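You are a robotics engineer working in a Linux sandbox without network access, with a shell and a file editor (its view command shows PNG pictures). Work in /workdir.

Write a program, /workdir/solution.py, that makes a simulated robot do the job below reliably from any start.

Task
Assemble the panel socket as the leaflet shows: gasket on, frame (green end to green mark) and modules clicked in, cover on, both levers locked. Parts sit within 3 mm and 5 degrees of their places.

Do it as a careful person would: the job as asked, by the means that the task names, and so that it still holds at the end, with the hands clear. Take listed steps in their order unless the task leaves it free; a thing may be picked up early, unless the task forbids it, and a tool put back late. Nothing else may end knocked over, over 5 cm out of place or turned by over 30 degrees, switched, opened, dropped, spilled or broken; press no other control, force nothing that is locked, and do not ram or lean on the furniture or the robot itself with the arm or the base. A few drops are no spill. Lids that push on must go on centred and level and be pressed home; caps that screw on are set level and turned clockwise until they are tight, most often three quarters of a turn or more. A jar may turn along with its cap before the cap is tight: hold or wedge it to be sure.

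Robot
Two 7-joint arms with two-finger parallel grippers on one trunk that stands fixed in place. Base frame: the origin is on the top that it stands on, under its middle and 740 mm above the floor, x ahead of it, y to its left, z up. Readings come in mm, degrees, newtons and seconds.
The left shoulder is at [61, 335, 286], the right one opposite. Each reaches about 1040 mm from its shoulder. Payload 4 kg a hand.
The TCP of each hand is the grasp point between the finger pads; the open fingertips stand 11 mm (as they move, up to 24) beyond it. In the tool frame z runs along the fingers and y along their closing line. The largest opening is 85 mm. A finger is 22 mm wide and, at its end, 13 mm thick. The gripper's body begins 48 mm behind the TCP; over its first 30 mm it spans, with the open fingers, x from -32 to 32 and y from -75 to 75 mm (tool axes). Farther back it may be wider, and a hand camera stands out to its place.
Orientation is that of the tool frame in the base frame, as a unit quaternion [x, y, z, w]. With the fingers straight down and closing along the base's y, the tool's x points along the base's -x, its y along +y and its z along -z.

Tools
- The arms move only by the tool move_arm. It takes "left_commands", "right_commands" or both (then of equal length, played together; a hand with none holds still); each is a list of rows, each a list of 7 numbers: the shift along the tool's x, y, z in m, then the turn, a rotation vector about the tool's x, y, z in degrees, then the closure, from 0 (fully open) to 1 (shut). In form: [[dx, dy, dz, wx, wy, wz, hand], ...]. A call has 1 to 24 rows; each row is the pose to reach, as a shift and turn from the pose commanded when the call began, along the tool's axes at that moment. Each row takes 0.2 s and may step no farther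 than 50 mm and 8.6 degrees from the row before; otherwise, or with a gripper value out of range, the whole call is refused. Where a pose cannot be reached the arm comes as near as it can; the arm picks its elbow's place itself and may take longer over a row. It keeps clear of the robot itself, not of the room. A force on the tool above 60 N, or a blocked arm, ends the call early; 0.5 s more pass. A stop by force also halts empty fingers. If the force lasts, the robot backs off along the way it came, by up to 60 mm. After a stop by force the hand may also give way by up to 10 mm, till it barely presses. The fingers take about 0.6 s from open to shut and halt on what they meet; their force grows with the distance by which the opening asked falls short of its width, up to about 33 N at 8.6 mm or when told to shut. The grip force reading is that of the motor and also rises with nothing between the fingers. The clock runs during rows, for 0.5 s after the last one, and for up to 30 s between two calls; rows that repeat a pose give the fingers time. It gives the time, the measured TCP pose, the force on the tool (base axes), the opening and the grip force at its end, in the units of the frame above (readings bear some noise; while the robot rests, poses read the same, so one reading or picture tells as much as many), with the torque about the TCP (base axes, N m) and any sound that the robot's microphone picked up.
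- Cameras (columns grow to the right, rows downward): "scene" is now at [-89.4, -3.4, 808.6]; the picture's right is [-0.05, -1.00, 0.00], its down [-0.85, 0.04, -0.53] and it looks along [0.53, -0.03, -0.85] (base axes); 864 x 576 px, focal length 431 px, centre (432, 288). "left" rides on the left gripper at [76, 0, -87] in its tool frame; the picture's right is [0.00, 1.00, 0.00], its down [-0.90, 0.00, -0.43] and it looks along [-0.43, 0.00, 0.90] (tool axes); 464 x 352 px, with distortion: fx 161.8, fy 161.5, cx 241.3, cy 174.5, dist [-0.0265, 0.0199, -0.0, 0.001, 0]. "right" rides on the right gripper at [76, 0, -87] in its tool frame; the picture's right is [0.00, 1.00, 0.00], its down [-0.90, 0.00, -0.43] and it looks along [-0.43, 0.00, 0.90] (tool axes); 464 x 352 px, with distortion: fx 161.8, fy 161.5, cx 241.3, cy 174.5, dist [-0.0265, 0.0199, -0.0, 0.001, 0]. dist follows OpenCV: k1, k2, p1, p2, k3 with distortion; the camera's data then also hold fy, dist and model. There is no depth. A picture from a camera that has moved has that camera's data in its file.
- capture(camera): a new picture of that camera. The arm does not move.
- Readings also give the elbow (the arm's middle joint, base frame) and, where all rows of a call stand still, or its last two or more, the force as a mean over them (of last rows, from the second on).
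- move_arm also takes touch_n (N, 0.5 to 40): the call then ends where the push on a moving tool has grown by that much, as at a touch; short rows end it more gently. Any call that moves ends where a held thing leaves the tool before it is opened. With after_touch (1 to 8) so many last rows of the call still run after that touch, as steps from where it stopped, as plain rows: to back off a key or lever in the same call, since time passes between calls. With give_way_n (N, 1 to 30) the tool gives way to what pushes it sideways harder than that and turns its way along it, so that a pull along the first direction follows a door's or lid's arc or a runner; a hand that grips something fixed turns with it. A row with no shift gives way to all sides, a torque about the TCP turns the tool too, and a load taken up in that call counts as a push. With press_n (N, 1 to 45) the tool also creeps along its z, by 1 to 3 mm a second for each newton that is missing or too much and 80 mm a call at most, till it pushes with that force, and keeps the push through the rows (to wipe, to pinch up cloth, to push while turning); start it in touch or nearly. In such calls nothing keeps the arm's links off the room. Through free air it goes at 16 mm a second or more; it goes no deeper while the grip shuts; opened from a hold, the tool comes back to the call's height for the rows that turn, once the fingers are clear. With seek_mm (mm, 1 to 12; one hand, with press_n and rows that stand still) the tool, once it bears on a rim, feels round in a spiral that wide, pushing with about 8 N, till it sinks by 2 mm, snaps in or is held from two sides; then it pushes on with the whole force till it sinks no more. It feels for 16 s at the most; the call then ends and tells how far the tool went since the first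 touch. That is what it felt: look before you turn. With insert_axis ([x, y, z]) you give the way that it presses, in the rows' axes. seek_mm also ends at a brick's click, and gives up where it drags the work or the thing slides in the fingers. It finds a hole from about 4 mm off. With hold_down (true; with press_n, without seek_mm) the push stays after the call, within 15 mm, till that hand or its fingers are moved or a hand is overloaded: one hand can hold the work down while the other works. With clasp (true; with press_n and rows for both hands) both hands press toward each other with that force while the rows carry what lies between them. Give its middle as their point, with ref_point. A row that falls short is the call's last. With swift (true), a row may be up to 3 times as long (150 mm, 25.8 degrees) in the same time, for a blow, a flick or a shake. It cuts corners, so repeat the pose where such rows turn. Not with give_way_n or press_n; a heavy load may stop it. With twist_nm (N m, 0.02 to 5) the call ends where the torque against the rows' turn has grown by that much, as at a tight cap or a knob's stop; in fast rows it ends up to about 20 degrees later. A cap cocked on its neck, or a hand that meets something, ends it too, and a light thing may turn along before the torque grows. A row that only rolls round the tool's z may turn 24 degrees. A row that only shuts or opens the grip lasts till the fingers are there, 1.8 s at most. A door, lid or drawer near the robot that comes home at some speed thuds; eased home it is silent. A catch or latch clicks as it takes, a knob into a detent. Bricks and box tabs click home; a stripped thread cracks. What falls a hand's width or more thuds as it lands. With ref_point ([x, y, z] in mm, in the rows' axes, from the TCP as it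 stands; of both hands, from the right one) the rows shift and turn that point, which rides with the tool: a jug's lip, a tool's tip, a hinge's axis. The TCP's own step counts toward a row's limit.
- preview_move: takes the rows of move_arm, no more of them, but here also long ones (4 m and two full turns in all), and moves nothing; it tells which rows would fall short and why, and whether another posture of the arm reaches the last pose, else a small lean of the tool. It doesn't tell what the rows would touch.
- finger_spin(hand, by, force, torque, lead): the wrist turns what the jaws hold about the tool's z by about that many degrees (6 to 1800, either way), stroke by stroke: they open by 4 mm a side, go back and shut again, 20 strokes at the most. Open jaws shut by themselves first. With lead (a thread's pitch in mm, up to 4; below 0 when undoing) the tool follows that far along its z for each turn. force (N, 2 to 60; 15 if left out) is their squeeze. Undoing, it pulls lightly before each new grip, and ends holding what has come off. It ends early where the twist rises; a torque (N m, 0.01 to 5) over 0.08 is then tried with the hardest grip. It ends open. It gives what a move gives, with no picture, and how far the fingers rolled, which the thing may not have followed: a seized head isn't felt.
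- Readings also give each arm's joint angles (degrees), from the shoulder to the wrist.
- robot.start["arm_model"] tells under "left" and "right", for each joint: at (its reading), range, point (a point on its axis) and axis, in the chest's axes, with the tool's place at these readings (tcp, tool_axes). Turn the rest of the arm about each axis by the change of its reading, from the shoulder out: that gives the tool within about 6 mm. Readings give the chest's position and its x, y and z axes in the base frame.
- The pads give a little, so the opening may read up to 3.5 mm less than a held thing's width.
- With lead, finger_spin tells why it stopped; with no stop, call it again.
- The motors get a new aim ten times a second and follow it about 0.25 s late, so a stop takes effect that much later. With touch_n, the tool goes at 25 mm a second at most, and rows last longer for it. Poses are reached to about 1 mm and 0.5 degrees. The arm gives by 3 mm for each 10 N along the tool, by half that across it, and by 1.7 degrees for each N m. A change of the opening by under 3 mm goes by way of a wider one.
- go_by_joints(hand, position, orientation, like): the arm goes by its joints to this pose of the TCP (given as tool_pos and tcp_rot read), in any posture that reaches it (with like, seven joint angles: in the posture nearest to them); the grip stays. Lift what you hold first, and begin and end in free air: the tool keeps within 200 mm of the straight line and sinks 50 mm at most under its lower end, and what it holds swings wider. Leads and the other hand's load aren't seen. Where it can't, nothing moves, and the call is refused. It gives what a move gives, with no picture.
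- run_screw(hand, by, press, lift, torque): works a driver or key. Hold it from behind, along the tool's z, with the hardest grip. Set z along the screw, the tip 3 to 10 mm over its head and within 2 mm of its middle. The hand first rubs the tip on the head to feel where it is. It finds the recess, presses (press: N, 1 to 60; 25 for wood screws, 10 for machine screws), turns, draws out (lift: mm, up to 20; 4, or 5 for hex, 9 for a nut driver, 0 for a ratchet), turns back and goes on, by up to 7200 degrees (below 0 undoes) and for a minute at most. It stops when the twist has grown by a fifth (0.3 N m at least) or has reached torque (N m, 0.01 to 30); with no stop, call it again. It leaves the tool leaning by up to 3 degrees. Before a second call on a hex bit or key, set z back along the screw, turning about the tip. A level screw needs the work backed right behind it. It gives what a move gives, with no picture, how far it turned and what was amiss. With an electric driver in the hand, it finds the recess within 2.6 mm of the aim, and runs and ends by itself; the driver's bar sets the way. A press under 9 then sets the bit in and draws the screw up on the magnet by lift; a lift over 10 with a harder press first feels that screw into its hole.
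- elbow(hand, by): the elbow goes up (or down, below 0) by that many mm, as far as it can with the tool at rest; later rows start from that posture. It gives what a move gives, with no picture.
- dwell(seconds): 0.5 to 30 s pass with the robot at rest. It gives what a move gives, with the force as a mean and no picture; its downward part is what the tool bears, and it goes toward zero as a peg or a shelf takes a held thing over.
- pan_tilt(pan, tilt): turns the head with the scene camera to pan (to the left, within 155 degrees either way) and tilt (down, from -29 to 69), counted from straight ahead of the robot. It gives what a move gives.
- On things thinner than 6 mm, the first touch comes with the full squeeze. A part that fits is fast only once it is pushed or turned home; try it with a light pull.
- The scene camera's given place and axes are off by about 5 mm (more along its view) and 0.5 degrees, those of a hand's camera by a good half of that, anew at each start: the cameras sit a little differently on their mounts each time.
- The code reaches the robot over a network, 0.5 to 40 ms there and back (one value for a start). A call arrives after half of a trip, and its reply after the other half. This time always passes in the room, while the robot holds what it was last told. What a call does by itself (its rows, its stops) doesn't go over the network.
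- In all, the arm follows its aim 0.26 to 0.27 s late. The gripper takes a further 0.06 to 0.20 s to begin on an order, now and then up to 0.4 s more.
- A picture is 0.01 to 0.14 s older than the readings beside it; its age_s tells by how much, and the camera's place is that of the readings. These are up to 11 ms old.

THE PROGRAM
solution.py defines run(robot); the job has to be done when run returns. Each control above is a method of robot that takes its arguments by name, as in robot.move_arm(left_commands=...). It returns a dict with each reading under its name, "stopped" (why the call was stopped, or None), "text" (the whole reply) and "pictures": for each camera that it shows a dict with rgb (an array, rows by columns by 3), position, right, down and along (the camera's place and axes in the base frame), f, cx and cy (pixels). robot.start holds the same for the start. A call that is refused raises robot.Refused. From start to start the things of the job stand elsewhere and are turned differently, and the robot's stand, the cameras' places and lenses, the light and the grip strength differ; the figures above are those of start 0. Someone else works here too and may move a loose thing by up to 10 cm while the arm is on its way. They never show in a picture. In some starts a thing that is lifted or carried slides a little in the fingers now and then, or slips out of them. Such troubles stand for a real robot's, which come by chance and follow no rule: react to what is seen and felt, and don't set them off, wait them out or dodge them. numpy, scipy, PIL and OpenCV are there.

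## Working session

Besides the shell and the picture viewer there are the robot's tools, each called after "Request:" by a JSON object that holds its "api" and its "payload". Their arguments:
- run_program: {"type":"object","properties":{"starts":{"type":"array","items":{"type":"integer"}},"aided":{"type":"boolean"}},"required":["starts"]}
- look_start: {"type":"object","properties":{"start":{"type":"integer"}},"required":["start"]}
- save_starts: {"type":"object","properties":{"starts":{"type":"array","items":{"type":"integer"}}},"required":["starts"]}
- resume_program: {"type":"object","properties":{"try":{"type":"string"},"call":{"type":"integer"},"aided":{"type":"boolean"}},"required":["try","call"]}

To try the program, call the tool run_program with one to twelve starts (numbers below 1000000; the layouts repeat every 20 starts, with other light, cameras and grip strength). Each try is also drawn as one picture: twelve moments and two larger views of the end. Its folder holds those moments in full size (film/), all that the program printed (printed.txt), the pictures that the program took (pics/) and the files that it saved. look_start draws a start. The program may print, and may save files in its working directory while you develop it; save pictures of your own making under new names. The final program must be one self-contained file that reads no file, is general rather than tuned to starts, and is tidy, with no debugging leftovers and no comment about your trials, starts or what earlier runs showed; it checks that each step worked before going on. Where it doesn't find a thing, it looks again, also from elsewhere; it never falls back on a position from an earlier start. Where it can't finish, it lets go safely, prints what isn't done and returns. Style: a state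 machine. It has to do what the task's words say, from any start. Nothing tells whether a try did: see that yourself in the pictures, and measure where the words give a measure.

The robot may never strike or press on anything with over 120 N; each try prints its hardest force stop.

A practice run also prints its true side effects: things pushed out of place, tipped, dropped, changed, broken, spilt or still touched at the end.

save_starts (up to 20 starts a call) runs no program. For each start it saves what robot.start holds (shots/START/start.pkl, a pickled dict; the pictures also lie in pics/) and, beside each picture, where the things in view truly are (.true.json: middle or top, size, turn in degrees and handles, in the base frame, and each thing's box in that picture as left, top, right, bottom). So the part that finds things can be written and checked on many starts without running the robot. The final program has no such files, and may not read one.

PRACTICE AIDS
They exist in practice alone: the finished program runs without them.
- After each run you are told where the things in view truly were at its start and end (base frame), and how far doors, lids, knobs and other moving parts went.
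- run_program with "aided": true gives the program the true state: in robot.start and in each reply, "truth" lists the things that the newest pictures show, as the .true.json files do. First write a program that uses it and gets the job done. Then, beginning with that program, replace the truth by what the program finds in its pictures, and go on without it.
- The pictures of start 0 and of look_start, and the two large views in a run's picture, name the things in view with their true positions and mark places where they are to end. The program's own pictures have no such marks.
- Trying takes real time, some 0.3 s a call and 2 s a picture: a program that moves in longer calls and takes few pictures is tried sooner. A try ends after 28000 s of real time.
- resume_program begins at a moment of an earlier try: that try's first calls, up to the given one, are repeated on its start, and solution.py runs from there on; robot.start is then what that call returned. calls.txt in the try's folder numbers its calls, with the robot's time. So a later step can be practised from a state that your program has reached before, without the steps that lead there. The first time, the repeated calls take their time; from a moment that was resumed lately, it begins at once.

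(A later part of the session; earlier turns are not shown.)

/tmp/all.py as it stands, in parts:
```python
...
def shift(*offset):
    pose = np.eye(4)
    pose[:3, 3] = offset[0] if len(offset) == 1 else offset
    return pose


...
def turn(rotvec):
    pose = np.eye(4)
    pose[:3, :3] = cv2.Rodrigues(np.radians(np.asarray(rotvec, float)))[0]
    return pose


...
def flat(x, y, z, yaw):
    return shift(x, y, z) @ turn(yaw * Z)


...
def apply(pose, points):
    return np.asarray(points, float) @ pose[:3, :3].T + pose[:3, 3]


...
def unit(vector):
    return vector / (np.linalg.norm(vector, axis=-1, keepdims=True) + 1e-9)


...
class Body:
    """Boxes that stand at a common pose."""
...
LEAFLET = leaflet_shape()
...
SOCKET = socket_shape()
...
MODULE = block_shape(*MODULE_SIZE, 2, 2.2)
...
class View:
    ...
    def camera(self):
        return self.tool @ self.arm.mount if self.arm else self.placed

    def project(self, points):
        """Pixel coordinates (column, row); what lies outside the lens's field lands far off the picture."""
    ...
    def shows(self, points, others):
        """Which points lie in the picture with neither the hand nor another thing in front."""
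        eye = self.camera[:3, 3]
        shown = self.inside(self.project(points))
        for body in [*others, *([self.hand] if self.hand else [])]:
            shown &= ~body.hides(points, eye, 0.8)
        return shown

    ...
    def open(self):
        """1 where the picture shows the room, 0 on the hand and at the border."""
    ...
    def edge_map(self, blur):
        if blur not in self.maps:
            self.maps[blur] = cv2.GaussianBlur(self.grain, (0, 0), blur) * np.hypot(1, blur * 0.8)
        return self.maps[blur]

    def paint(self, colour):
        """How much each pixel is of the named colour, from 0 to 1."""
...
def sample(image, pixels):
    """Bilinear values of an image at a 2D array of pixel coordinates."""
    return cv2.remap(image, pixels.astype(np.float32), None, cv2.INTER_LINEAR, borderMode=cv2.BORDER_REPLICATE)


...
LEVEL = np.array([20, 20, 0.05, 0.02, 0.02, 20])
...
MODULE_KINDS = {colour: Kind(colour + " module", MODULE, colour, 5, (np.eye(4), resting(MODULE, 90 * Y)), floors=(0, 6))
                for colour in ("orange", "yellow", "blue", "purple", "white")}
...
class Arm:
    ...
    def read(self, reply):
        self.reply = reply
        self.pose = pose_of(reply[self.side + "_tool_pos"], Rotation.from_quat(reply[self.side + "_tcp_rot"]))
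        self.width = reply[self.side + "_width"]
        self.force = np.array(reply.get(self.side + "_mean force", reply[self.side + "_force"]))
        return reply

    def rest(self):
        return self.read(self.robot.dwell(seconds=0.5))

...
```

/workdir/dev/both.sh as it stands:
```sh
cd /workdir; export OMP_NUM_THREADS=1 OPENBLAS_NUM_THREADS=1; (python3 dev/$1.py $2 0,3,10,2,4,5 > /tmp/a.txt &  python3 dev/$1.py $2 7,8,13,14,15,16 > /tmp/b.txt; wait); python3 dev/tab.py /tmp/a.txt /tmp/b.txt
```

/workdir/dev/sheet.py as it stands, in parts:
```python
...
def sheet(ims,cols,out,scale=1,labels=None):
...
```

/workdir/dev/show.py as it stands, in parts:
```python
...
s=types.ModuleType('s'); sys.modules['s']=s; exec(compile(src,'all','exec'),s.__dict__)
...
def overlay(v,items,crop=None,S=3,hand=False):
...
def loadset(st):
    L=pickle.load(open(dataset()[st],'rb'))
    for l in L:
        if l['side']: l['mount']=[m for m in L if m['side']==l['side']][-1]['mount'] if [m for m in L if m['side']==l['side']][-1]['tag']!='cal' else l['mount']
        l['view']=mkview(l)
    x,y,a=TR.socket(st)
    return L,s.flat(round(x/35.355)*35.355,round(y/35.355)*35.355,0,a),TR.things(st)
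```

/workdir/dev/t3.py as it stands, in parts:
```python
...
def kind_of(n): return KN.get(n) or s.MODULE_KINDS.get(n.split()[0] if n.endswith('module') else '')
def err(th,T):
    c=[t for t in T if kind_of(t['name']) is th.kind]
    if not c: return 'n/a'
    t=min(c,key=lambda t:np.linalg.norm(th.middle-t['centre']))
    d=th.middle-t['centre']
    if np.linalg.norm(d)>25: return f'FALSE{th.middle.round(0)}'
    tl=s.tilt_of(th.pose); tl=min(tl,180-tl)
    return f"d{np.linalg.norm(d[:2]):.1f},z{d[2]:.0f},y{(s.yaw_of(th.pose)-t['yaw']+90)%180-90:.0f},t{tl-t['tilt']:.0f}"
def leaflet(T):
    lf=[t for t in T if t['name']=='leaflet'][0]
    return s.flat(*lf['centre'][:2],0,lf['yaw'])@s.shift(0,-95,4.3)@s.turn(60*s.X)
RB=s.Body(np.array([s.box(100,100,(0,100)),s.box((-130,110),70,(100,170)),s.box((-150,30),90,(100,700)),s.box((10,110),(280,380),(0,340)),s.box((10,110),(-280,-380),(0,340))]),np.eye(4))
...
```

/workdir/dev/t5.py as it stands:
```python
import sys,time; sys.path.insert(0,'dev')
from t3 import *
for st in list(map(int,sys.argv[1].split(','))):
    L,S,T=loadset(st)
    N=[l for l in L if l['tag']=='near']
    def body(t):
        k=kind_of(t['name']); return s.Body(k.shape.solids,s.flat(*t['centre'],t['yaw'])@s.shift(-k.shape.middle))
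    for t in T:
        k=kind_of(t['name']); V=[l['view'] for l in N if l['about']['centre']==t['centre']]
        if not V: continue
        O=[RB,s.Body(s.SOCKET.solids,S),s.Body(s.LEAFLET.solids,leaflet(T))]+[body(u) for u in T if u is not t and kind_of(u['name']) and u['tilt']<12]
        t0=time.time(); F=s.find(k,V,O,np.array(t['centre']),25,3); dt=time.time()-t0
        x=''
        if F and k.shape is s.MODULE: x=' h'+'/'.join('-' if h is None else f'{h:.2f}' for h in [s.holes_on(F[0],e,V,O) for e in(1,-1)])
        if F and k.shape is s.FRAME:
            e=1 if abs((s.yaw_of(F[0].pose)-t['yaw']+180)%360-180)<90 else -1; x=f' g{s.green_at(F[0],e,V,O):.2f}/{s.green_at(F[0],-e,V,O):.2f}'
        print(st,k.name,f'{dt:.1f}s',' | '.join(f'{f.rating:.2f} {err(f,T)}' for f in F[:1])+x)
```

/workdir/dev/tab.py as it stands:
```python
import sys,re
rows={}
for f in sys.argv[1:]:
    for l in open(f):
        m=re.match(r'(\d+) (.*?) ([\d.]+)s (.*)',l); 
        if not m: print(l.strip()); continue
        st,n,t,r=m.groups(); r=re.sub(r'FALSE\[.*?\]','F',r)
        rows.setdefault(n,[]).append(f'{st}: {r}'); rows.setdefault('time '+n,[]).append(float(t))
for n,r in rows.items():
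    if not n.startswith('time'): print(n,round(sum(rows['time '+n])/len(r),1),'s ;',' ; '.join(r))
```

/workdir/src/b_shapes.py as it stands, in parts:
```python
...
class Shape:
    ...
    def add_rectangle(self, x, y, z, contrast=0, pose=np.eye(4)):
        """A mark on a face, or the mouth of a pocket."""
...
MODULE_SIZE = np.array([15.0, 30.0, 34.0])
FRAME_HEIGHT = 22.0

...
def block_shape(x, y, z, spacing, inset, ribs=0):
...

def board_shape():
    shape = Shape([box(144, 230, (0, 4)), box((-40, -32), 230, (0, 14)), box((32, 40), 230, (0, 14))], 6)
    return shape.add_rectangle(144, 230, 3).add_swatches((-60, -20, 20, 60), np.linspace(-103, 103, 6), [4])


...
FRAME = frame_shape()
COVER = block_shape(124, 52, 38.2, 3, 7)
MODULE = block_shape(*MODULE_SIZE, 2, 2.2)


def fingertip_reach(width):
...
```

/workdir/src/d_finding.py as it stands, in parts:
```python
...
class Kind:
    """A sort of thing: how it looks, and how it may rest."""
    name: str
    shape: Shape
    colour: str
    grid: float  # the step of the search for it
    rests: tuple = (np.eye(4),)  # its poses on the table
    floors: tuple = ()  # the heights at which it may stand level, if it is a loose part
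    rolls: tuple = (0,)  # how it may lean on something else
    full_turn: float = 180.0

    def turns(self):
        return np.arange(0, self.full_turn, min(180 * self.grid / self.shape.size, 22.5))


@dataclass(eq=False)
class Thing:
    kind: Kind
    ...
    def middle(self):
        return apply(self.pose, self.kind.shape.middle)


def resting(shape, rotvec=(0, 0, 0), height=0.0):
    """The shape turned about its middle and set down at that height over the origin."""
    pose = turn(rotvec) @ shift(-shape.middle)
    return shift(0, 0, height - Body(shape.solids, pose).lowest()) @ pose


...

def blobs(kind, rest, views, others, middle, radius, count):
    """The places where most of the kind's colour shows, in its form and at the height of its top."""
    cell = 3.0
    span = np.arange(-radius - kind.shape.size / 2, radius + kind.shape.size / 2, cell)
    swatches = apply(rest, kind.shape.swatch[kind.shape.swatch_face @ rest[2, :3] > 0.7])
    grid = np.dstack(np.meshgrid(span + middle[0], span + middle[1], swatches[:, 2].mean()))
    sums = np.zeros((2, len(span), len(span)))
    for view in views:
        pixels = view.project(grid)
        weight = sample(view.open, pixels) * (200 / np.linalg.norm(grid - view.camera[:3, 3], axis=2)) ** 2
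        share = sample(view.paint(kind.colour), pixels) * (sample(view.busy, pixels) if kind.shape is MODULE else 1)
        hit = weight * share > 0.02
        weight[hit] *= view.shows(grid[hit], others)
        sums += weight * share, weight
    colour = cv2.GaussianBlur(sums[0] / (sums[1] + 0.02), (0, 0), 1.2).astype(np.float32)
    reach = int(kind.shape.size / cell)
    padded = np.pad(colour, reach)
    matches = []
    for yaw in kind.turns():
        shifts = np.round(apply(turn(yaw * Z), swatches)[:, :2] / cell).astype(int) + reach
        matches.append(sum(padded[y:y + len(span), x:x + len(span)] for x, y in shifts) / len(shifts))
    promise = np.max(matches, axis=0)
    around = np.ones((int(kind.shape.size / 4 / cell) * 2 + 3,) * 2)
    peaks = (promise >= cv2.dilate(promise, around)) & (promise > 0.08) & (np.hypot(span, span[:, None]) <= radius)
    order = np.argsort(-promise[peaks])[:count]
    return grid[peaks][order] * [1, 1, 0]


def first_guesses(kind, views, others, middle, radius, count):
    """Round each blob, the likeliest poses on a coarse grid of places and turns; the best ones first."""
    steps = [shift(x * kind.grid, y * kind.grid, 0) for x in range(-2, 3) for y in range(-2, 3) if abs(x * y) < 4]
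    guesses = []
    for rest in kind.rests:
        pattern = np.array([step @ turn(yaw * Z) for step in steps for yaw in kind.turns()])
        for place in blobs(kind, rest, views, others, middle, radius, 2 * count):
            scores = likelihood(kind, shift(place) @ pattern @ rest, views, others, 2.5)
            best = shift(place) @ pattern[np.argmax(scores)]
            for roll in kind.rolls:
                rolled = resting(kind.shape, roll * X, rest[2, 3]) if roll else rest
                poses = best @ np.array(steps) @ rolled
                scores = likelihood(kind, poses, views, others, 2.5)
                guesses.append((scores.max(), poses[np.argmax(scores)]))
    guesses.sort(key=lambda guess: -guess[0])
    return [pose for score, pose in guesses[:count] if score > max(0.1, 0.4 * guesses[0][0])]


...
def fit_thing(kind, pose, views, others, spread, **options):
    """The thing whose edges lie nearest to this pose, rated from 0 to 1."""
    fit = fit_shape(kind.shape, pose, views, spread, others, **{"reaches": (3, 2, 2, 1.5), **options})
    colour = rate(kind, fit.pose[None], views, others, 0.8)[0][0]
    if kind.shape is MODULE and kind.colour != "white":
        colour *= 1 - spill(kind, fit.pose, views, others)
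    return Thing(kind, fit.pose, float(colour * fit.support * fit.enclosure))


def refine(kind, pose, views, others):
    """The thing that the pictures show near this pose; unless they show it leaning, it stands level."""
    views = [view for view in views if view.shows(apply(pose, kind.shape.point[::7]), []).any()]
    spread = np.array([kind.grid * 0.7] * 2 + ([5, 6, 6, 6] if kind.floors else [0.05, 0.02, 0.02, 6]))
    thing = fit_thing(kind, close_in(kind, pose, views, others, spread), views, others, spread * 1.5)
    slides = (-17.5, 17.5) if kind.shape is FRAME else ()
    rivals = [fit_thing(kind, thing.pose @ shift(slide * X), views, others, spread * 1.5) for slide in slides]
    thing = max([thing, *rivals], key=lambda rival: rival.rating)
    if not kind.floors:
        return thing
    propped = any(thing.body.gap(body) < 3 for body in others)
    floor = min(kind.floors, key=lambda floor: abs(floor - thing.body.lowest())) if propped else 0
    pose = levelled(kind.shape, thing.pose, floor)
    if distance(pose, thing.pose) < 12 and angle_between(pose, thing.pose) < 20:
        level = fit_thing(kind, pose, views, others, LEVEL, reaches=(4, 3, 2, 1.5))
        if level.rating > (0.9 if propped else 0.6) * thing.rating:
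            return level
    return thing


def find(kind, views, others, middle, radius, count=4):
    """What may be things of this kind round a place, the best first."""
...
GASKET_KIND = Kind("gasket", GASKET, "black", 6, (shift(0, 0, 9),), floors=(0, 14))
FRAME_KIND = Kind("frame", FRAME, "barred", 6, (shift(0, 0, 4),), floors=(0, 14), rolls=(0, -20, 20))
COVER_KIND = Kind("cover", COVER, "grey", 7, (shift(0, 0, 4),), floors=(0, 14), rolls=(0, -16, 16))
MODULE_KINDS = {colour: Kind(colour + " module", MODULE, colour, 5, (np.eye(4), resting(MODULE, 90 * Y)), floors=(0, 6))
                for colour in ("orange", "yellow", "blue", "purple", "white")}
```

View /workdir/dev/v.png

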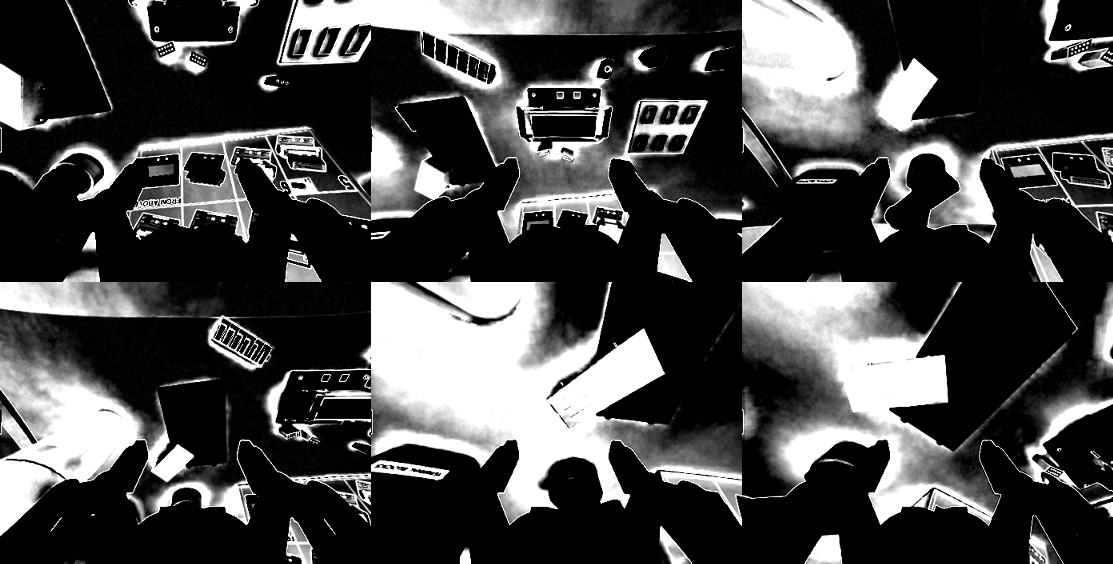

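```bash
cd /workdir; python3 - <<'E'
p='src/d_finding.py'; t=open(p).read()
a=t.index('def blobs('); b=t.index('def first_guesses')
t=t[:a]+'''def blobs(kind, rest, views, others, middle, radius, count):
    """The places where the kind's colour shows best in its form, with edges round it, at the height of its top."""
    cell, shape = 3.0, kind.shape
    span = np.arange(-radius - shape.size / 2, radius + shape.size / 2, cell)
    swatches = apply(rest, shape.swatch[shape.swatch_face @ rest[2, :3] > 0.7])
    rim = apply(rest, shape.point[(shape.faces @ rest[2, :3]).max(axis=1) > 0.7])
    rim = rim[::len(rim) // 24 + 1]
    grid = np.dstack(np.meshgrid(span + middle[0], span + middle[1], swatches[:, 2].mean()))
    sums = np.zeros((3, len(span), len(span)), np.float32)
    for view in views:
        pixels = view.project(grid)
        weight = sample(view.open, pixels) * (200 / np.linalg.norm(grid - view.camera[:3, 3], axis=2)) ** 2
        share = sample(view.paint(kind.colour), pixels) * (sample(view.busy, pixels) if shape is MODULE else 1)
        hit = weight * share > 0.02
        weight[hit] *= view.shows(grid[hit], others)
        sums += weight * share, weight * sample(np.linalg.norm(view.edge_map(2.5), axis=2), pixels), weight
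    reach = int(shape.size / cell)
    colour, edges = (np.pad(cv2.GaussianBlur(total / (sums[2] + 0.02), (0, 0), 1.2), reach) for total in sums[:2])

    def match(image, points):
        shifts = np.round(points[:, :2] / cell).astype(int) + reach
        return sum(image[y:y + len(span), x:x + len(span)] for x, y in shifts) / len(shifts)

    promise = np.max([match(colour, apply(turn(yaw * Z), swatches)) * match(edges, apply(turn(yaw * Z), rim))
                      for yaw in kind.turns()], axis=0)
    around = np.ones((int(shape.size / 4 / cell) * 2 + 3,) * 2)
    peaks = (promise >= cv2.dilate(promise, around)) & (promise > 0.015) & (np.hypot(span, span[:, None]) <= radius)
    return grid[peaks][np.argsort(-promise[peaks])[:count]] * [1, 1, 0]


'''+t[b:]
t=t.replace("score > max(0.1, 0.4","score > max(0.05, 0.4")
open(p,'w').write(t)
E
time bash dev/both.sh t3 cover,frame,gasket,module,board,stand
```

```text
board 2.7 s ; 0: 0.40 n/a ; 3: 0.68 d0.2,z-0,y0,t0 ; 10: 0.68 d0.7,z-0,y0,t0 ; 2: 0.55 d0.4,z-0,y-0,t0 ; 4: 0.51 d2.3,z0,y1,t0 ; 5: 0.60 d0.2,z0,y-0,t0 ; 7: 0.69 d0.1,z-0,y0,t0 ; 8: 0.44 d0.5,z-0,y-0,t0 ; 13: 0.56 d0.2,z0,y0,t0 ; 14: 0.47 d0.4,z0,y-0,t0 ; 15: 0.44 d0.7,z0,y0,t0 ; 16: 0.65 d0.4,z-0,y-0,t0
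stand 2.6 s ; 0: 0.71 d0.5,z-0,y-0,t0 ; 3: 0.79 d0.7,z-0,y0,t0 ; 10: 0.68 d0.6,z-0,y0,t0 ; 2: 0.83 d0.3,z0,y-0,t0 ; 4: 0.81 d0.8,z-0,y-0,t0 ; 5: 0.87 d0.9,z-0,y-0,t0 ; 7: 0.72 d0.8,z-0,y0,t0 ; 8: 0.84 d0.7,z-0,y0,t0 ; 13: 0.84 n/a ; 14: 0.88 d0.6,z-0,y-0,t0 ; 15: 0.76 d0.2,z-0,y-0,t0 ; 16: 0.84 d0.9,z-0,y-0,t0
frame 7.6 s ; 0: 0.69 d2.1,z-0,y0,t0 ; 3: 0.61 d2.1,z-2,y-0,t5 | 0.14 F ; 10: 0.63 d2.2,z-3,y0,t-4 ; 2: 0.82 d0.4,z-0,y0,t0 | 0.30 F ; 4: 0.62 d1.0,z-0,y-0,t0 | 0.19 F ; 5: 0.63 d0.8,z-0,y1,t0 | 0.22 F ; 7: 0.84 d1.2,z-2,y-0,t1 | 0.23 F ; 8: 0.74 d1.7,z-1,y0,t1 ; 13: 0.71 d1.6,z0,y-0,t4 | 0.19 F ; 14: 0.68 d1.1,z-0,y-0,t3 | 0.22 F ; 15: 0.63 d1.3,z-2,y0,t5 | 0.16 F ; 16: 0.66 d1.8,z-2,y0,t1 | 0.19 F
cover 6.6 s ; 0: 0.75 d0.5,z-2,y0,t-1 ; 3: 0.69 d1.7,z-1,y0,t-0 ; 10: 0.80 d0.8,z-2,y-0,t0 ; 2: 0.83 d0.8,z-1,y0,t-0 ; 4: 0.75 d0.2,z0,y-0,t-1 ; 5: 0.86 d0.3,z-1,y0,t0 ; 7: 0.20 F ; 8: 0.86 d0.6,z-1,y0,t-0 ; 13: 0.82 d0.4,z-1,y0,t-0 ; 14: 0.82 d0.5,z-0,y-0,t-1 ; 15: 0.73 d0.6,z-2,y0,t1 ; 16: 0.68 d0.5,z-1,y0,t0
gasket 4.3 s ; 0: 0.73 d0.7,z-1,y-0,t0 | 0.00 F ; 3: 0.74 d1.0,z-1,y0,t0 | 0.13 F ; 10: 0.79 d0.3,z-1,y0,t0 | 0.00 F ; 2: 0.87 d0.6,z-1,y-0,t0 | 0.15 F ; 4: 0.52 d0.3,z-0,y-0,t0 | 0.07 F ; 5: 0.83 d0.5,z-1,y0,t0 | 0.00 F ; 7: 0.94 d0.6,z-2,y0,t0 | 0.32 F ; 8: 0.88 d0.5,z-1,y-0,t0 | 0.08 F ; 13: 0.88 d0.2,z-1,y0,t0 ; 14: 0.81 d0.4,z-1,y-0,t0 ; 15: 0.78 d0.4,z-0,y0,t0 | 0.07 F ; 16: 0.72 d0.9,z-1,y-0,t0 | 0.09 F
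orange module 4.0 s ; 0: 0.58 d0.8,z-0,y-1,t0 ; 3: 0.66 d1.1,z-0,y-1,t0 ; 10: 0.43 d0.4,z-0,y1,t0 ; 2: 0.80 d0.3,z-0,y2,t0 ; 4: 0.81 d1.1,z-0,y1,t0 ; 5: 0.76 d0.7,z-0,y0,t0 ; 7: 0.77 d0.0,z0,y-1,t0 ; 8: 0.74 d0.2,z0,y1,t0 ; 13: 0.75 d0.3,z-0,y1,t0 ; 14: 0.74 d0.3,z-0,y1,t0 ; 15: 0.84 d0.0,z-0,y-1,t0 ; 16: 0.73 d0.9,z-0,y0,t0
yellow module 4.6 s ; 0: 0.11 F | 0.03 F ; 3: 0.72 d1.5,z-0,y0,t0 | 0.10 F ; 10: 0.53 d1.4,z-0,y1,t0 | 0.18 F ; 2: 0.86 d0.3,z-0,y-1,t0 | 0.12 F ; 4: 0.12 F | 0.10 F ; 5: 0.76 d0.6,z-0,y2,t0 | 0.15 F ; 7: 0.72 d0.1,z-0,y0,t0 | 0.11 F ; 8: 0.80 d0.3,z-0,y1,t0 | 0.03 F ; 13: 0.68 d0.1,z-0,y-1,t0 | 0.27 F ; 14: 0.79 d0.3,z-0,y0,t0 | 0.04 F ; 15: 0.68 d0.4,z-0,y-1,t0 | 0.16 F ; 16: 0.78 d0.7,z-0,y-0,t0 | 0.06 F
blue module 2.8 s ; 0: 0.47 d0.5,z-0,y1,t0 ; 3: 0.61 d0.8,z-0,y-0,t0 ; 10: 0.45 d1.0,z-0,y0,t0 ; 2: 0.46 d0.4,z0,y0,t0 ; 4: 0.45 d0.8,z-0,y-1,t0 ; 5: 0.56 d0.7,z-0,y0,t0 ; 7: 0.64 d0.4,z-0,y1,t0 ; 8: 0.48 d0.4,z-0,y1,t0 ; 13: 0.64 d0.0,z-0,y-0,t0 ; 14: 0.54 d0.4,z-0,y2,t0 ; 15: 0.83 d0.7,z-1,y5,t-1 ; 16: 0.48 d0.4,z-0,y2,t0
purple module 3.4 s ; 0: 0.50 d0.6,z-0,y1,t0 ; 3: 0.45 d1.4,z0,y-2,t0 ; 10: 0.56 d0.4,z-2,y-1,t-2 ; 2: 0.55 d0.9,z-0,y0,t0 ; 4: 0.47 d0.7,z0,y1,t0 ; 5: 0.53 d0.5,z-0,y-1,t0 ; 7: 0.51 d0.4,z-0,y1,t0 ; 8: 0.47 d0.6,z-0,y2,t0 ; 13: 0.56 d0.6,z-0,y0,t0 ; 14: 0.45 d0.3,z-0,y-2,t0 ; 15: 0.48 d0.4,z0,y-1,t0 ; 16: 0.41 d0.7,z-0,y-0,t0 | 0.15 F
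white module 11.5 s ; 0: 0.68 d0.6,z0,y4,t0 | 0.48 d0.2,z-0,y1,t0 | 0.21 F ; 3: 0.74 d1.1,z0,y-64,t-0 | 0.59 d2.2,z-0,y-1,t0 | 0.07 F ; 10: 0.63 d0.9,z-0,y-3,t0 | 0.60 d1.2,z-0,y1,t0 | 0.09 F ; 2: 0.78 d0.3,z-0,y0,t0 | 0.72 d0.5,z-0,y-0,t0 | 0.31 F ; 4: 0.69 d0.6,z-0,y1,t0 | 0.67 d0.6,z-0,y1,t0 | 0.05 F ; 5: 0.80 d1.2,z-0,y1,t0 | 0.76 d0.5,z-0,y1,t0 | 0.08 F ; 7: 0.75 d0.9,z-0,y-0,t0 | 0.70 d0.1,z-0,y1,t0 | 0.19 F ; 8: 0.81 d0.5,z-0,y0,t0 | 0.70 d0.2,z-0,y1,t0 | 0.08 F ; 13: 0.88 d0.4,z-0,y-1,t0 | 0.77 d1.3,z-0,y-0,t0 | 0.08 F ; 14: 0.81 d0.3,z-0,y1,t0 | 0.33 F | 0.21 F ; 15: 0.76 d0.7,z-0,y-1,t0 | 0.75 d0.2,z-0,y-0,t0 | 0.12 F ; 16: 0.73 d1.1,z-0,y0,t0 | 0.60 d0.5,z-0,y-3,t0 | 0.25 F
real	5m14.421s
user	9m30.855s
sys	0m3.167s
```

```bash
cd /workdir; cat > dev/t9.py <<'E'
import sys,time,pickle; sys.path.insert(0,'dev')
from t3 import *
from s import *
def maps(kind, rest, views, others, middle, radius):
    cell, shape = 3.0, kind.shape
    span = np.arange(-radius - shape.size / 2, radius + shape.size / 2, cell)
    swatches = apply(rest, shape.swatch[shape.swatch_face @ rest[2, :3] > 0.7])
    rim = apply(rest, shape.point[(shape.faces @ rest[2, :3]).max(axis=1) > 0.7])
    rim = rim[::len(rim) // 24 + 1]
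    ring = rim+unit(rim*[1,1,0])*15
    grid = np.dstack(np.meshgrid(span + middle[0], span + middle[1], swatches[:, 2].mean()))
    sums = np.zeros((4, len(span), len(span)), np.float32)
    for view in views:
        pixels = view.project(grid)
        weight = sample(view.open, pixels) * (200 / np.linalg.norm(grid - view.camera[:3, 3], axis=2)) ** 2
        share = sample(view.paint(kind.colour), pixels) * (sample(view.busy, pixels) if shape is MODULE else 1)
        hit = weight * share > 0.02
        weight[hit] *= view.shows(grid[hit], others)
        sums += weight * share, weight * sample(np.linalg.norm(view.edge_map(2.5), axis=2), pixels), weight*sample(view.paint(kind.colour), pixels), weight
    reach = int(shape.size / cell)
    colour, edges, plain = (np.pad(cv2.GaussianBlur(total / (sums[3] + 0.02), (0, 0), 1.2), reach) for total in sums[:3])
    def match(image, points):
        shifts = np.round(points[:, :2] / cell).astype(int) + reach
        return sum(image[y:y + len(span), x:x + len(span)] for x, y in shifts) / len(shifts)
    M=[[match(im,apply(turn(yaw*Z),pts)) for im,pts in((colour,swatches),(edges,rim),(plain,ring))] for yaw in kind.turns()]
    return np.array(M).transpose(1,0,2,3),grid,span
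for st in list(map(int,sys.argv[1].split(','))):
    L,S,T=loadset(st)
    V=[l['view'] for l in L if l['tag']=='survey']
    O=[RB,s.Body(s.SOCKET.solids,S),s.Body(s.LEAFLET.solids,leaflet(T))]
    for k in [s.FRAME_KIND,s.COVER_KIND,s.GASKET_KIND,*s.MODULE_KINDS.values()]:
        ts=[t for t in T if kind_of(t['name']) is k and t['tilt']<45]
        (c,e,r),grid,span=maps(k,k.rests[0],V,O,s.apply(S,[0,60,0]),480)
        for t in ts:
            out=[]
            for P in (c,c*e,c*(.3+e),c*(1-.6*r),c*(1-.6*r)*(.3+e),c*(1-.9*r)*(.3+e)):
                P=P.max(axis=0); around=np.ones((int(k.shape.size / 4 / 3) * 2 + 3,) * 2)
                pk=(P>=cv2.dilate(P,around))&(P>0.005); pts=grid[pk][np.argsort(-P[pk])[:30]]
                d=np.linalg.norm(pts[:,:2]-t['centre'][:2],axis=1); i=np.argmin(d+.3*np.arange(len(d)))
                out.append((i,d[i]))
            if max(i for i,d in out)>2 or max(d for i,d in out)>2*k.grid: print(st,k.name,' '.join(f'{i}:{d:.0f}' for i,d in out))
E
export OMP_NUM_THREADS=1; python3 dev/t9.py 0,3,10,2,4,5 >/tmp/a.txt & python3 dev/t9.py 7,8,13,14,15,16; wait; cat /tmp/a.txt
```

```text
7 frame 2:4 3:4 3:6 1:8 0:8 0:8
7 cover 0:7 0:49 0:10 1:7 5:9 6:9
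7 white module 1:3 0:11 0:11 1:1 0:5 1:5
7 white module 0:2 6:8 1:2 6:2 6:4 13:4
8 frame 0:4 1:15 2:12 0:8 0:11 1:12
8 gasket 2:1 3:1 3:1 3:1 2:1 1:1
8 yellow module 4:2 5:2 3:2 0:2 0:2 0:2
8 white module 1:3 3:3 1:3 0:3 1:3 0:3
8 white module 0:2 0:8 0:8 1:11 0:14 3:17
13 gasket 3:1 1:1 1:1 3:1 1:1 3:1
13 yellow module 0:3 3:3 2:3 0:3 0:3 0:3
13 white module 1:2 2:12 0:12 1:2 4:2 6:18
13 white module 0:1 4:14 1:1 6:1 13:1 21:4
14 gasket 3:1 2:2 2:2 2:1 2:2 2:2
14 yellow module 1:2 4:2 3:2 0:2 0:2 0:2
14 white module 0:2 4:10 0:4 2:2 5:4 8:7
14 white module 1:1 0:19 2:1 0:1 0:1 1:3
15 cover 2:4 2:5 1:5 0:4 3:4 3:4
15 gasket 2:1 1:1 1:1 3:1 3:1 4:1
15 yellow module 2:2 3:2 3:2 0:2 0:2 0:2
15 white module 1:0 2:0 1:0 5:3 5:9 7:12
15 white module 0:3 1:12 0:4 0:3 0:9 1:9
16 cover 4:8 3:8 1:8 3:14 0:8 0:12
16 gasket 3:0 1:0 1:0 1:0 2:0 0:0
16 yellow module 4:1 6:1 6:1 0:1 0:1 0:1
16 white module 1:4 3:4 1:4 1:2 2:2 4:2
16 white module 0:0 0:0 0:0 5:4 6:3 15:7
0 gasket 1:2 1:2 1:2 3:2 2:2 3:2
0 yellow module 2:4 7:4 2:4 0:4 0:4 0:4
0 white module 0:2 0:10 0:2 1:2 3:2 13:5
0 white module 1:3 3:3 1:3 0:3 0:3 0:2
3 frame 0:1 2:18 2:18 1:4 2:2 1:8
3 cover 0:6 0:1 0:1 2:4 3:1 1:54
3 gasket 5:1 2:1 3:1 5:1 4:1 4:1
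3 white module 0:3 3:0 0:0 0:3 1:11 1:12
10 gasket 1:2 1:2 1:2 1:2 1:2 3:2
10 white module 2:1 7:12 4:1 4:1 4:2 7:2
10 white module 1:1 5:9 1:3 3:2 7:3 21:3
2 cover 0:46 0:2 0:5 0:5 0:5 0:5
2 yellow module 3:1 1:3 1:3 0:1 0:3 0:3
2 white module 3:2 6:16 5:12 5:4 7:14 7:16
2 white module 4:2 2:12 1:2 3:2 2:9 2:9
4 gasket 6:2 1:2 2:2 8:2 2:2 4:2
4 yellow module 2:3 4:3 3:3 0:3 1:3 0:3
4 white module 1:2 2:8 1:2 5:3 9:2 21:3
5 cover 4:5 0:4 0:4 0:4 0:4 0:4
5 yellow module 2:4 5:1 5:1 0:4 1:1 0:1
5 white module 0:9 0:9 0:9 0:1 0:9 0:11
5 white module 1:2 3:4 1:2 5:2 9:2 22:7
```

```bash
cd /workdir; python3 - <<'E'
p='src/d_finding.py'; t=open(p).read()
a=t.index('def blobs('); b=t.index('def first_guesses')
t=t[:a]+'''def blobs(kind, rest, views, others, middle, radius, count):
    """The places where the kind's colour shows best in its form, with edges round it, at the height of its top."""
    cell, shape = 3.0, kind.shape
    span = np.arange(-radius - shape.size / 2, radius + shape.size / 2, cell)
    swatches = apply(rest, shape.swatch[shape.swatch_face @ rest[2, :3] > 0.7])
    rim = apply(rest, shape.point[(shape.faces @ rest[2, :3]).max(axis=1) > 0.7])
    rim = rim[::len(rim) // 24 + 1]
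    grid = np.dstack(np.meshgrid(span + middle[0], span + middle[1], swatches[:, 2].mean()))
    sums = np.zeros((4, len(span), len(span)), np.float32)
    for view in views:
        pixels = view.project(grid)
        weight = sample(view.open, pixels) * (200 / np.linalg.norm(grid - view.camera[:3, 3], axis=2)) ** 2
        share = sample(view.paint(kind.colour), pixels)
        hit = weight * share > 0.02
        weight[hit] *= view.shows(grid[hit], others)
        busy = sample(view.busy, pixels) if shape is MODULE else 1
        sums += weight * np.array([share * busy, sample(np.linalg.norm(view.edge_map(2.5), axis=2), pixels), share, hit | True])
    reach = int(shape.size / cell)
    inner, edges, outer = (np.pad(cv2.GaussianBlur(total / (sums[3] + 0.02), (0, 0), 1.2), reach) for total in sums[:3])

    def match(image, points, yaw):
        shifts = np.round(apply(turn(yaw * Z), points)[:, :2] / cell).astype(int) + reach
        return sum(image[y:y + len(span), x:x + len(span)] for x, y in shifts) / len(shifts)

    promise = np.max([match(inner, swatches, yaw) * (0.3 + match(edges, rim, yaw))
                      * (1 - 0.6 * match(outer, rim + 15 * unit(rim * [1, 1, 0]), yaw) if kind.vivid else 1)
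                      for yaw in kind.turns()], axis=0)
    around = np.ones((int(shape.size / 4 / cell) * 2 + 3,) * 2)
    peaks = (promise >= cv2.dilate(promise, around)) & (promise > 0.03) & (np.hypot(span, span[:, None]) <= radius)
    return grid[peaks][np.argsort(-promise[peaks])[:count]] * [1, 1, 0]


'''+t[b:]
t=t.replace('''        sums += weight * np.array([share * busy, sample(np.linalg.norm(view.edge_map(2.5), axis=2), pixels), share, hit | True])
''','''        sharp = sample(np.linalg.norm(view.edge_map(2.5), axis=2), pixels)
        sums += weight * share * busy, weight * sharp, weight * share, weight
''')
t=t.replace('''    full_turn: float = 180.0

''','''    full_turn: float = 180.0

    @property
    def vivid(self):
        """Whether it is small and of a colour that its surroundings lack."""
        return self.shape is MODULE and self.colour != "white"

''')
t=t.replace('''if kind.shape is MODULE and kind.colour != "white":
        colour *=''','''if kind.vivid:
        colour *=''')
open(p,'w').write(t)
E
cat > /tmp/v.py <<'E'
import sys; sys.path.insert(0,'/workdir/dev')
from t3 import *
ims=[];lab=[]
for st in (0,8,10,15,3,13):
    L,S,T=loadset(st)
    N=[l for l in L if l['tag']=='near']
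    def body(t):
        k=kind_of(t['name']); return s.Body(k.shape.solids,s.flat(*t['centre'],t['yaw'])@s.shift(-k.shape.middle))
    for t in T:
        if 'white' not in t['name']: continue
        k=kind_of(t['name']); V=[l['view'] for l in N if l['about']['centre']==t['centre']]
        O=[RB,s.Body(s.SOCKET.solids,S),s.Body(s.LEAFLET.solids,leaflet(T))]+[body(u) for u in T if u is not t and kind_of(u['name']) and u['tilt']<12]
        F=s.find(k,V,O,np.array(t['centre']),25,3)
        print(st,[(round(f.rating,2),err(f,T)) for f in F])
        for v in V:
            c=np.clip(v.project(np.array(t['centre'])).astype(int),30,[430,320]); ims.append(overlay(v,[(s.MODULE,f.pose) for f in F[:1]],(c[0]-28,c[1]-28,c[0]+28,c[1]+28),4)); lab.append(st)
sheet(ims,6,'/workdir/dev/v.png',1,lab)
E
python3 /tmp/v.py
```

```text
0 [(0.73, 'd0.9,z-0,y-1,t0')]
0 [(0.47, 'd2.0,z-0,y-5,t0')]
8 [(0.68, 'd0.6,z-0,y-0,t0')]
8 [(0.64, 'd0.6,z-0,y-3,t0')]
10 [(0.56, 'd0.5,z-0,y0,t0')]
10 [(0.5, 'd4.7,z-0,y2,t0')]
15 [(0.72, 'd0.8,z-0,y-1,t0')]
15 [(0.6, 'd4.6,z2,y3,t12')]
3 [(0.81, 'd0.1,z0,y-25,t-0')]
3 [(0.71, 'd0.8,z0,y2,t0')]
13 [(0.74, 'd0.4,z-0,y-1,t0')]
13 [(0.68, 'd0.7,z-0,y-1,t0')]
```

View /workdir/dev/v.png

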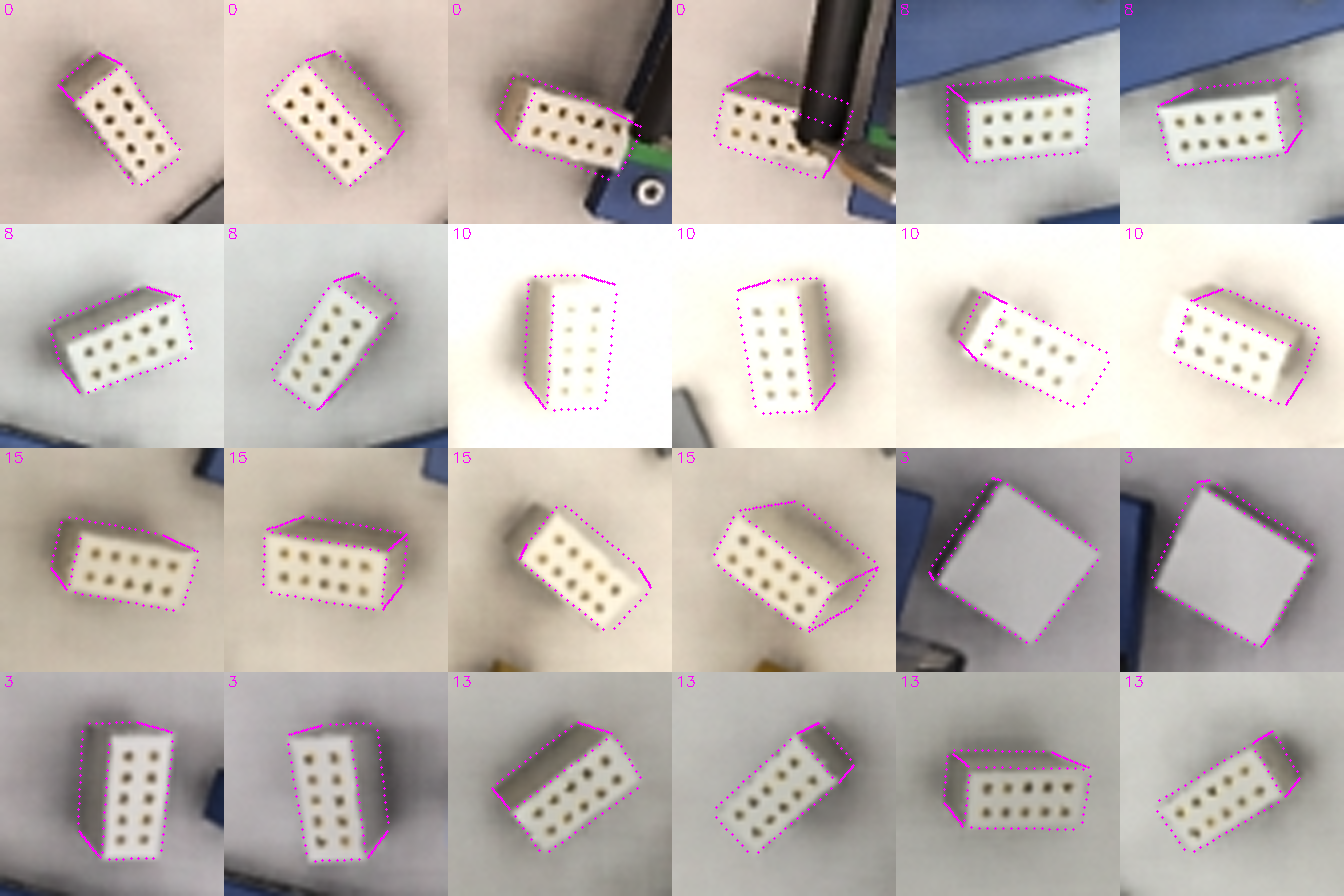

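```bash
cd /workdir; python3 - <<'E'
p='src/b_shapes.py'; t=open(p).read()
t=t.replace('''def board_shape():''','''def signal_module_shape():
    """White on a white table, it shows best by the holes in its top."""
    shape = block_shape(*MODULE_SIZE, 2, 2.2)
    for x, y in itertools.product((-3, 3), HOLE_PITCH * np.arange(-2, 3)):
        shape.add_rectangle((x - 1.1, x + 1.1), (y - 1.1, y + 1.1), MODULE_SIZE[2], contrast=-1)
    return shape


def board_shape():''')
t=t.replace('''MODULE = block_shape(*MODULE_SIZE, 2, 2.2)
''','''MODULE = block_shape(*MODULE_SIZE, 2, 2.2)
SIGNAL_MODULE = signal_module_shape()
''').replace('FRAME_HEIGHT = 22.0','HOLE_PITCH = 4.9\nFRAME_HEIGHT = 22.0')
open(p,'w').write(t)
p='src/d_finding.py'; t=open(p).read()
t=t.replace('''    full_turn: float = 180.0

    @property
    def vivid(self):
        """Whether it is small and of a colour that its surroundings lack."""
        return self.shape is MODULE and self.colour != "white"
''','''    repeat: tuple = ()  # the shift after which its pattern looks nearly the same
    full_turn: float = 180.0

    @property
    def is_module(self):
        return self.shape in (MODULE, SIGNAL_MODULE)
''').replace('if kind.vivid else 1','if shape is MODULE else 1').replace('if kind.vivid:','if kind.shape is MODULE:')
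t=t.replace('sample(view.busy, pixels) if shape is MODULE else 1','sample(view.busy, pixels) if kind.is_module else 1')
t=t.replace('''    slides = (-17.5, 17.5) if kind.shape is FRAME else ()
    rivals = [fit_thing(kind, thing.pose @ shift(slide * X), views, others, spread * 1.5) for slide in slides]
    thing = max([thing, *rivals], key=lambda rival: rival.rating)
''','''    thing = best_repeat(thing, views, others, spread * 1.5)
''').replace('''        level = fit_thing(kind, pose, views, others, LEVEL, reaches=(4, 3, 2, 1.5))
''','''        level = best_repeat(fit_thing(kind, pose, views, others, LEVEL, reaches=(4, 3, 2, 1.5)), views, others, LEVEL)
''').replace('''def refine(kind''','''def best_repeat(thing, views, others, spread, **options):
    """The thing, or a better fit one repeat of its pattern to either side."""
    slides = [shift(side * np.array(thing.kind.repeat)) for side in (-1, 1) if thing.kind.repeat]
    rivals = [fit_thing(thing.kind, thing.pose @ slide, views, others, spread, **options) for slide in slides]
    return max([thing, *rivals], key=lambda rival: rival.rating)


def refine(kind''')
t=t.replace('rolls=(0, -20, 20))','rolls=(0, -20, 20),\n                  repeat=(17.5, 0, 0))')
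a=t.index('MODULE_KINDS =')
t=t[:a]+'''MODULE_RESTS = (np.eye(4), resting(MODULE, 90 * Y))
MODULE_KINDS = {colour: Kind(colour + " module", MODULE, colour, 5, MODULE_RESTS, floors=(0, 6))
                for colour in ("orange", "yellow", "blue", "purple")}
MODULE_KINDS["white"] = Kind("white module", SIGNAL_MODULE, "white", 5, MODULE_RESTS, floors=(0, 6),
                             repeat=(0, HOLE_PITCH, 0))
'''
open(p,'w').write(t)
E
sed -i 's/\[(s.MODULE,f.pose) for f in F\[:1\]\]/[(f.kind.shape,f.pose) for f in F[:1]]/; s/k.shape is s.MODULE/k.is_module/' /tmp/v.py dev/t5.py; python3 /tmp/v.py
```

```text
0 [(0.8, 'd0.9,z-0,y-1,t0')]
0 [(0.26, 'd10.2,z-8,y-33,t74')]
8 [(0.77, 'd0.5,z-0,y-0,t0')]
8 [(0.76, 'd0.3,z-0,y-0,t0')]
10 [(0.67, 'd0.5,z-0,y0,t0')]
10 [(0.79, 'd0.5,z-0,y1,t0')]
15 [(0.79, 'd0.7,z-0,y-0,t0')]
15 [(0.73, 'd0.5,z-0,y1,t0')]
3 [(0.7, 'd0.1,z0,y-24,t-0')]
3 [(0.78, 'd0.7,z0,y1,t0')]
13 [(0.79, 'd0.2,z-0,y-0,t0')]
13 [(0.75, 'd0.6,z-0,y-1,t0')]
```

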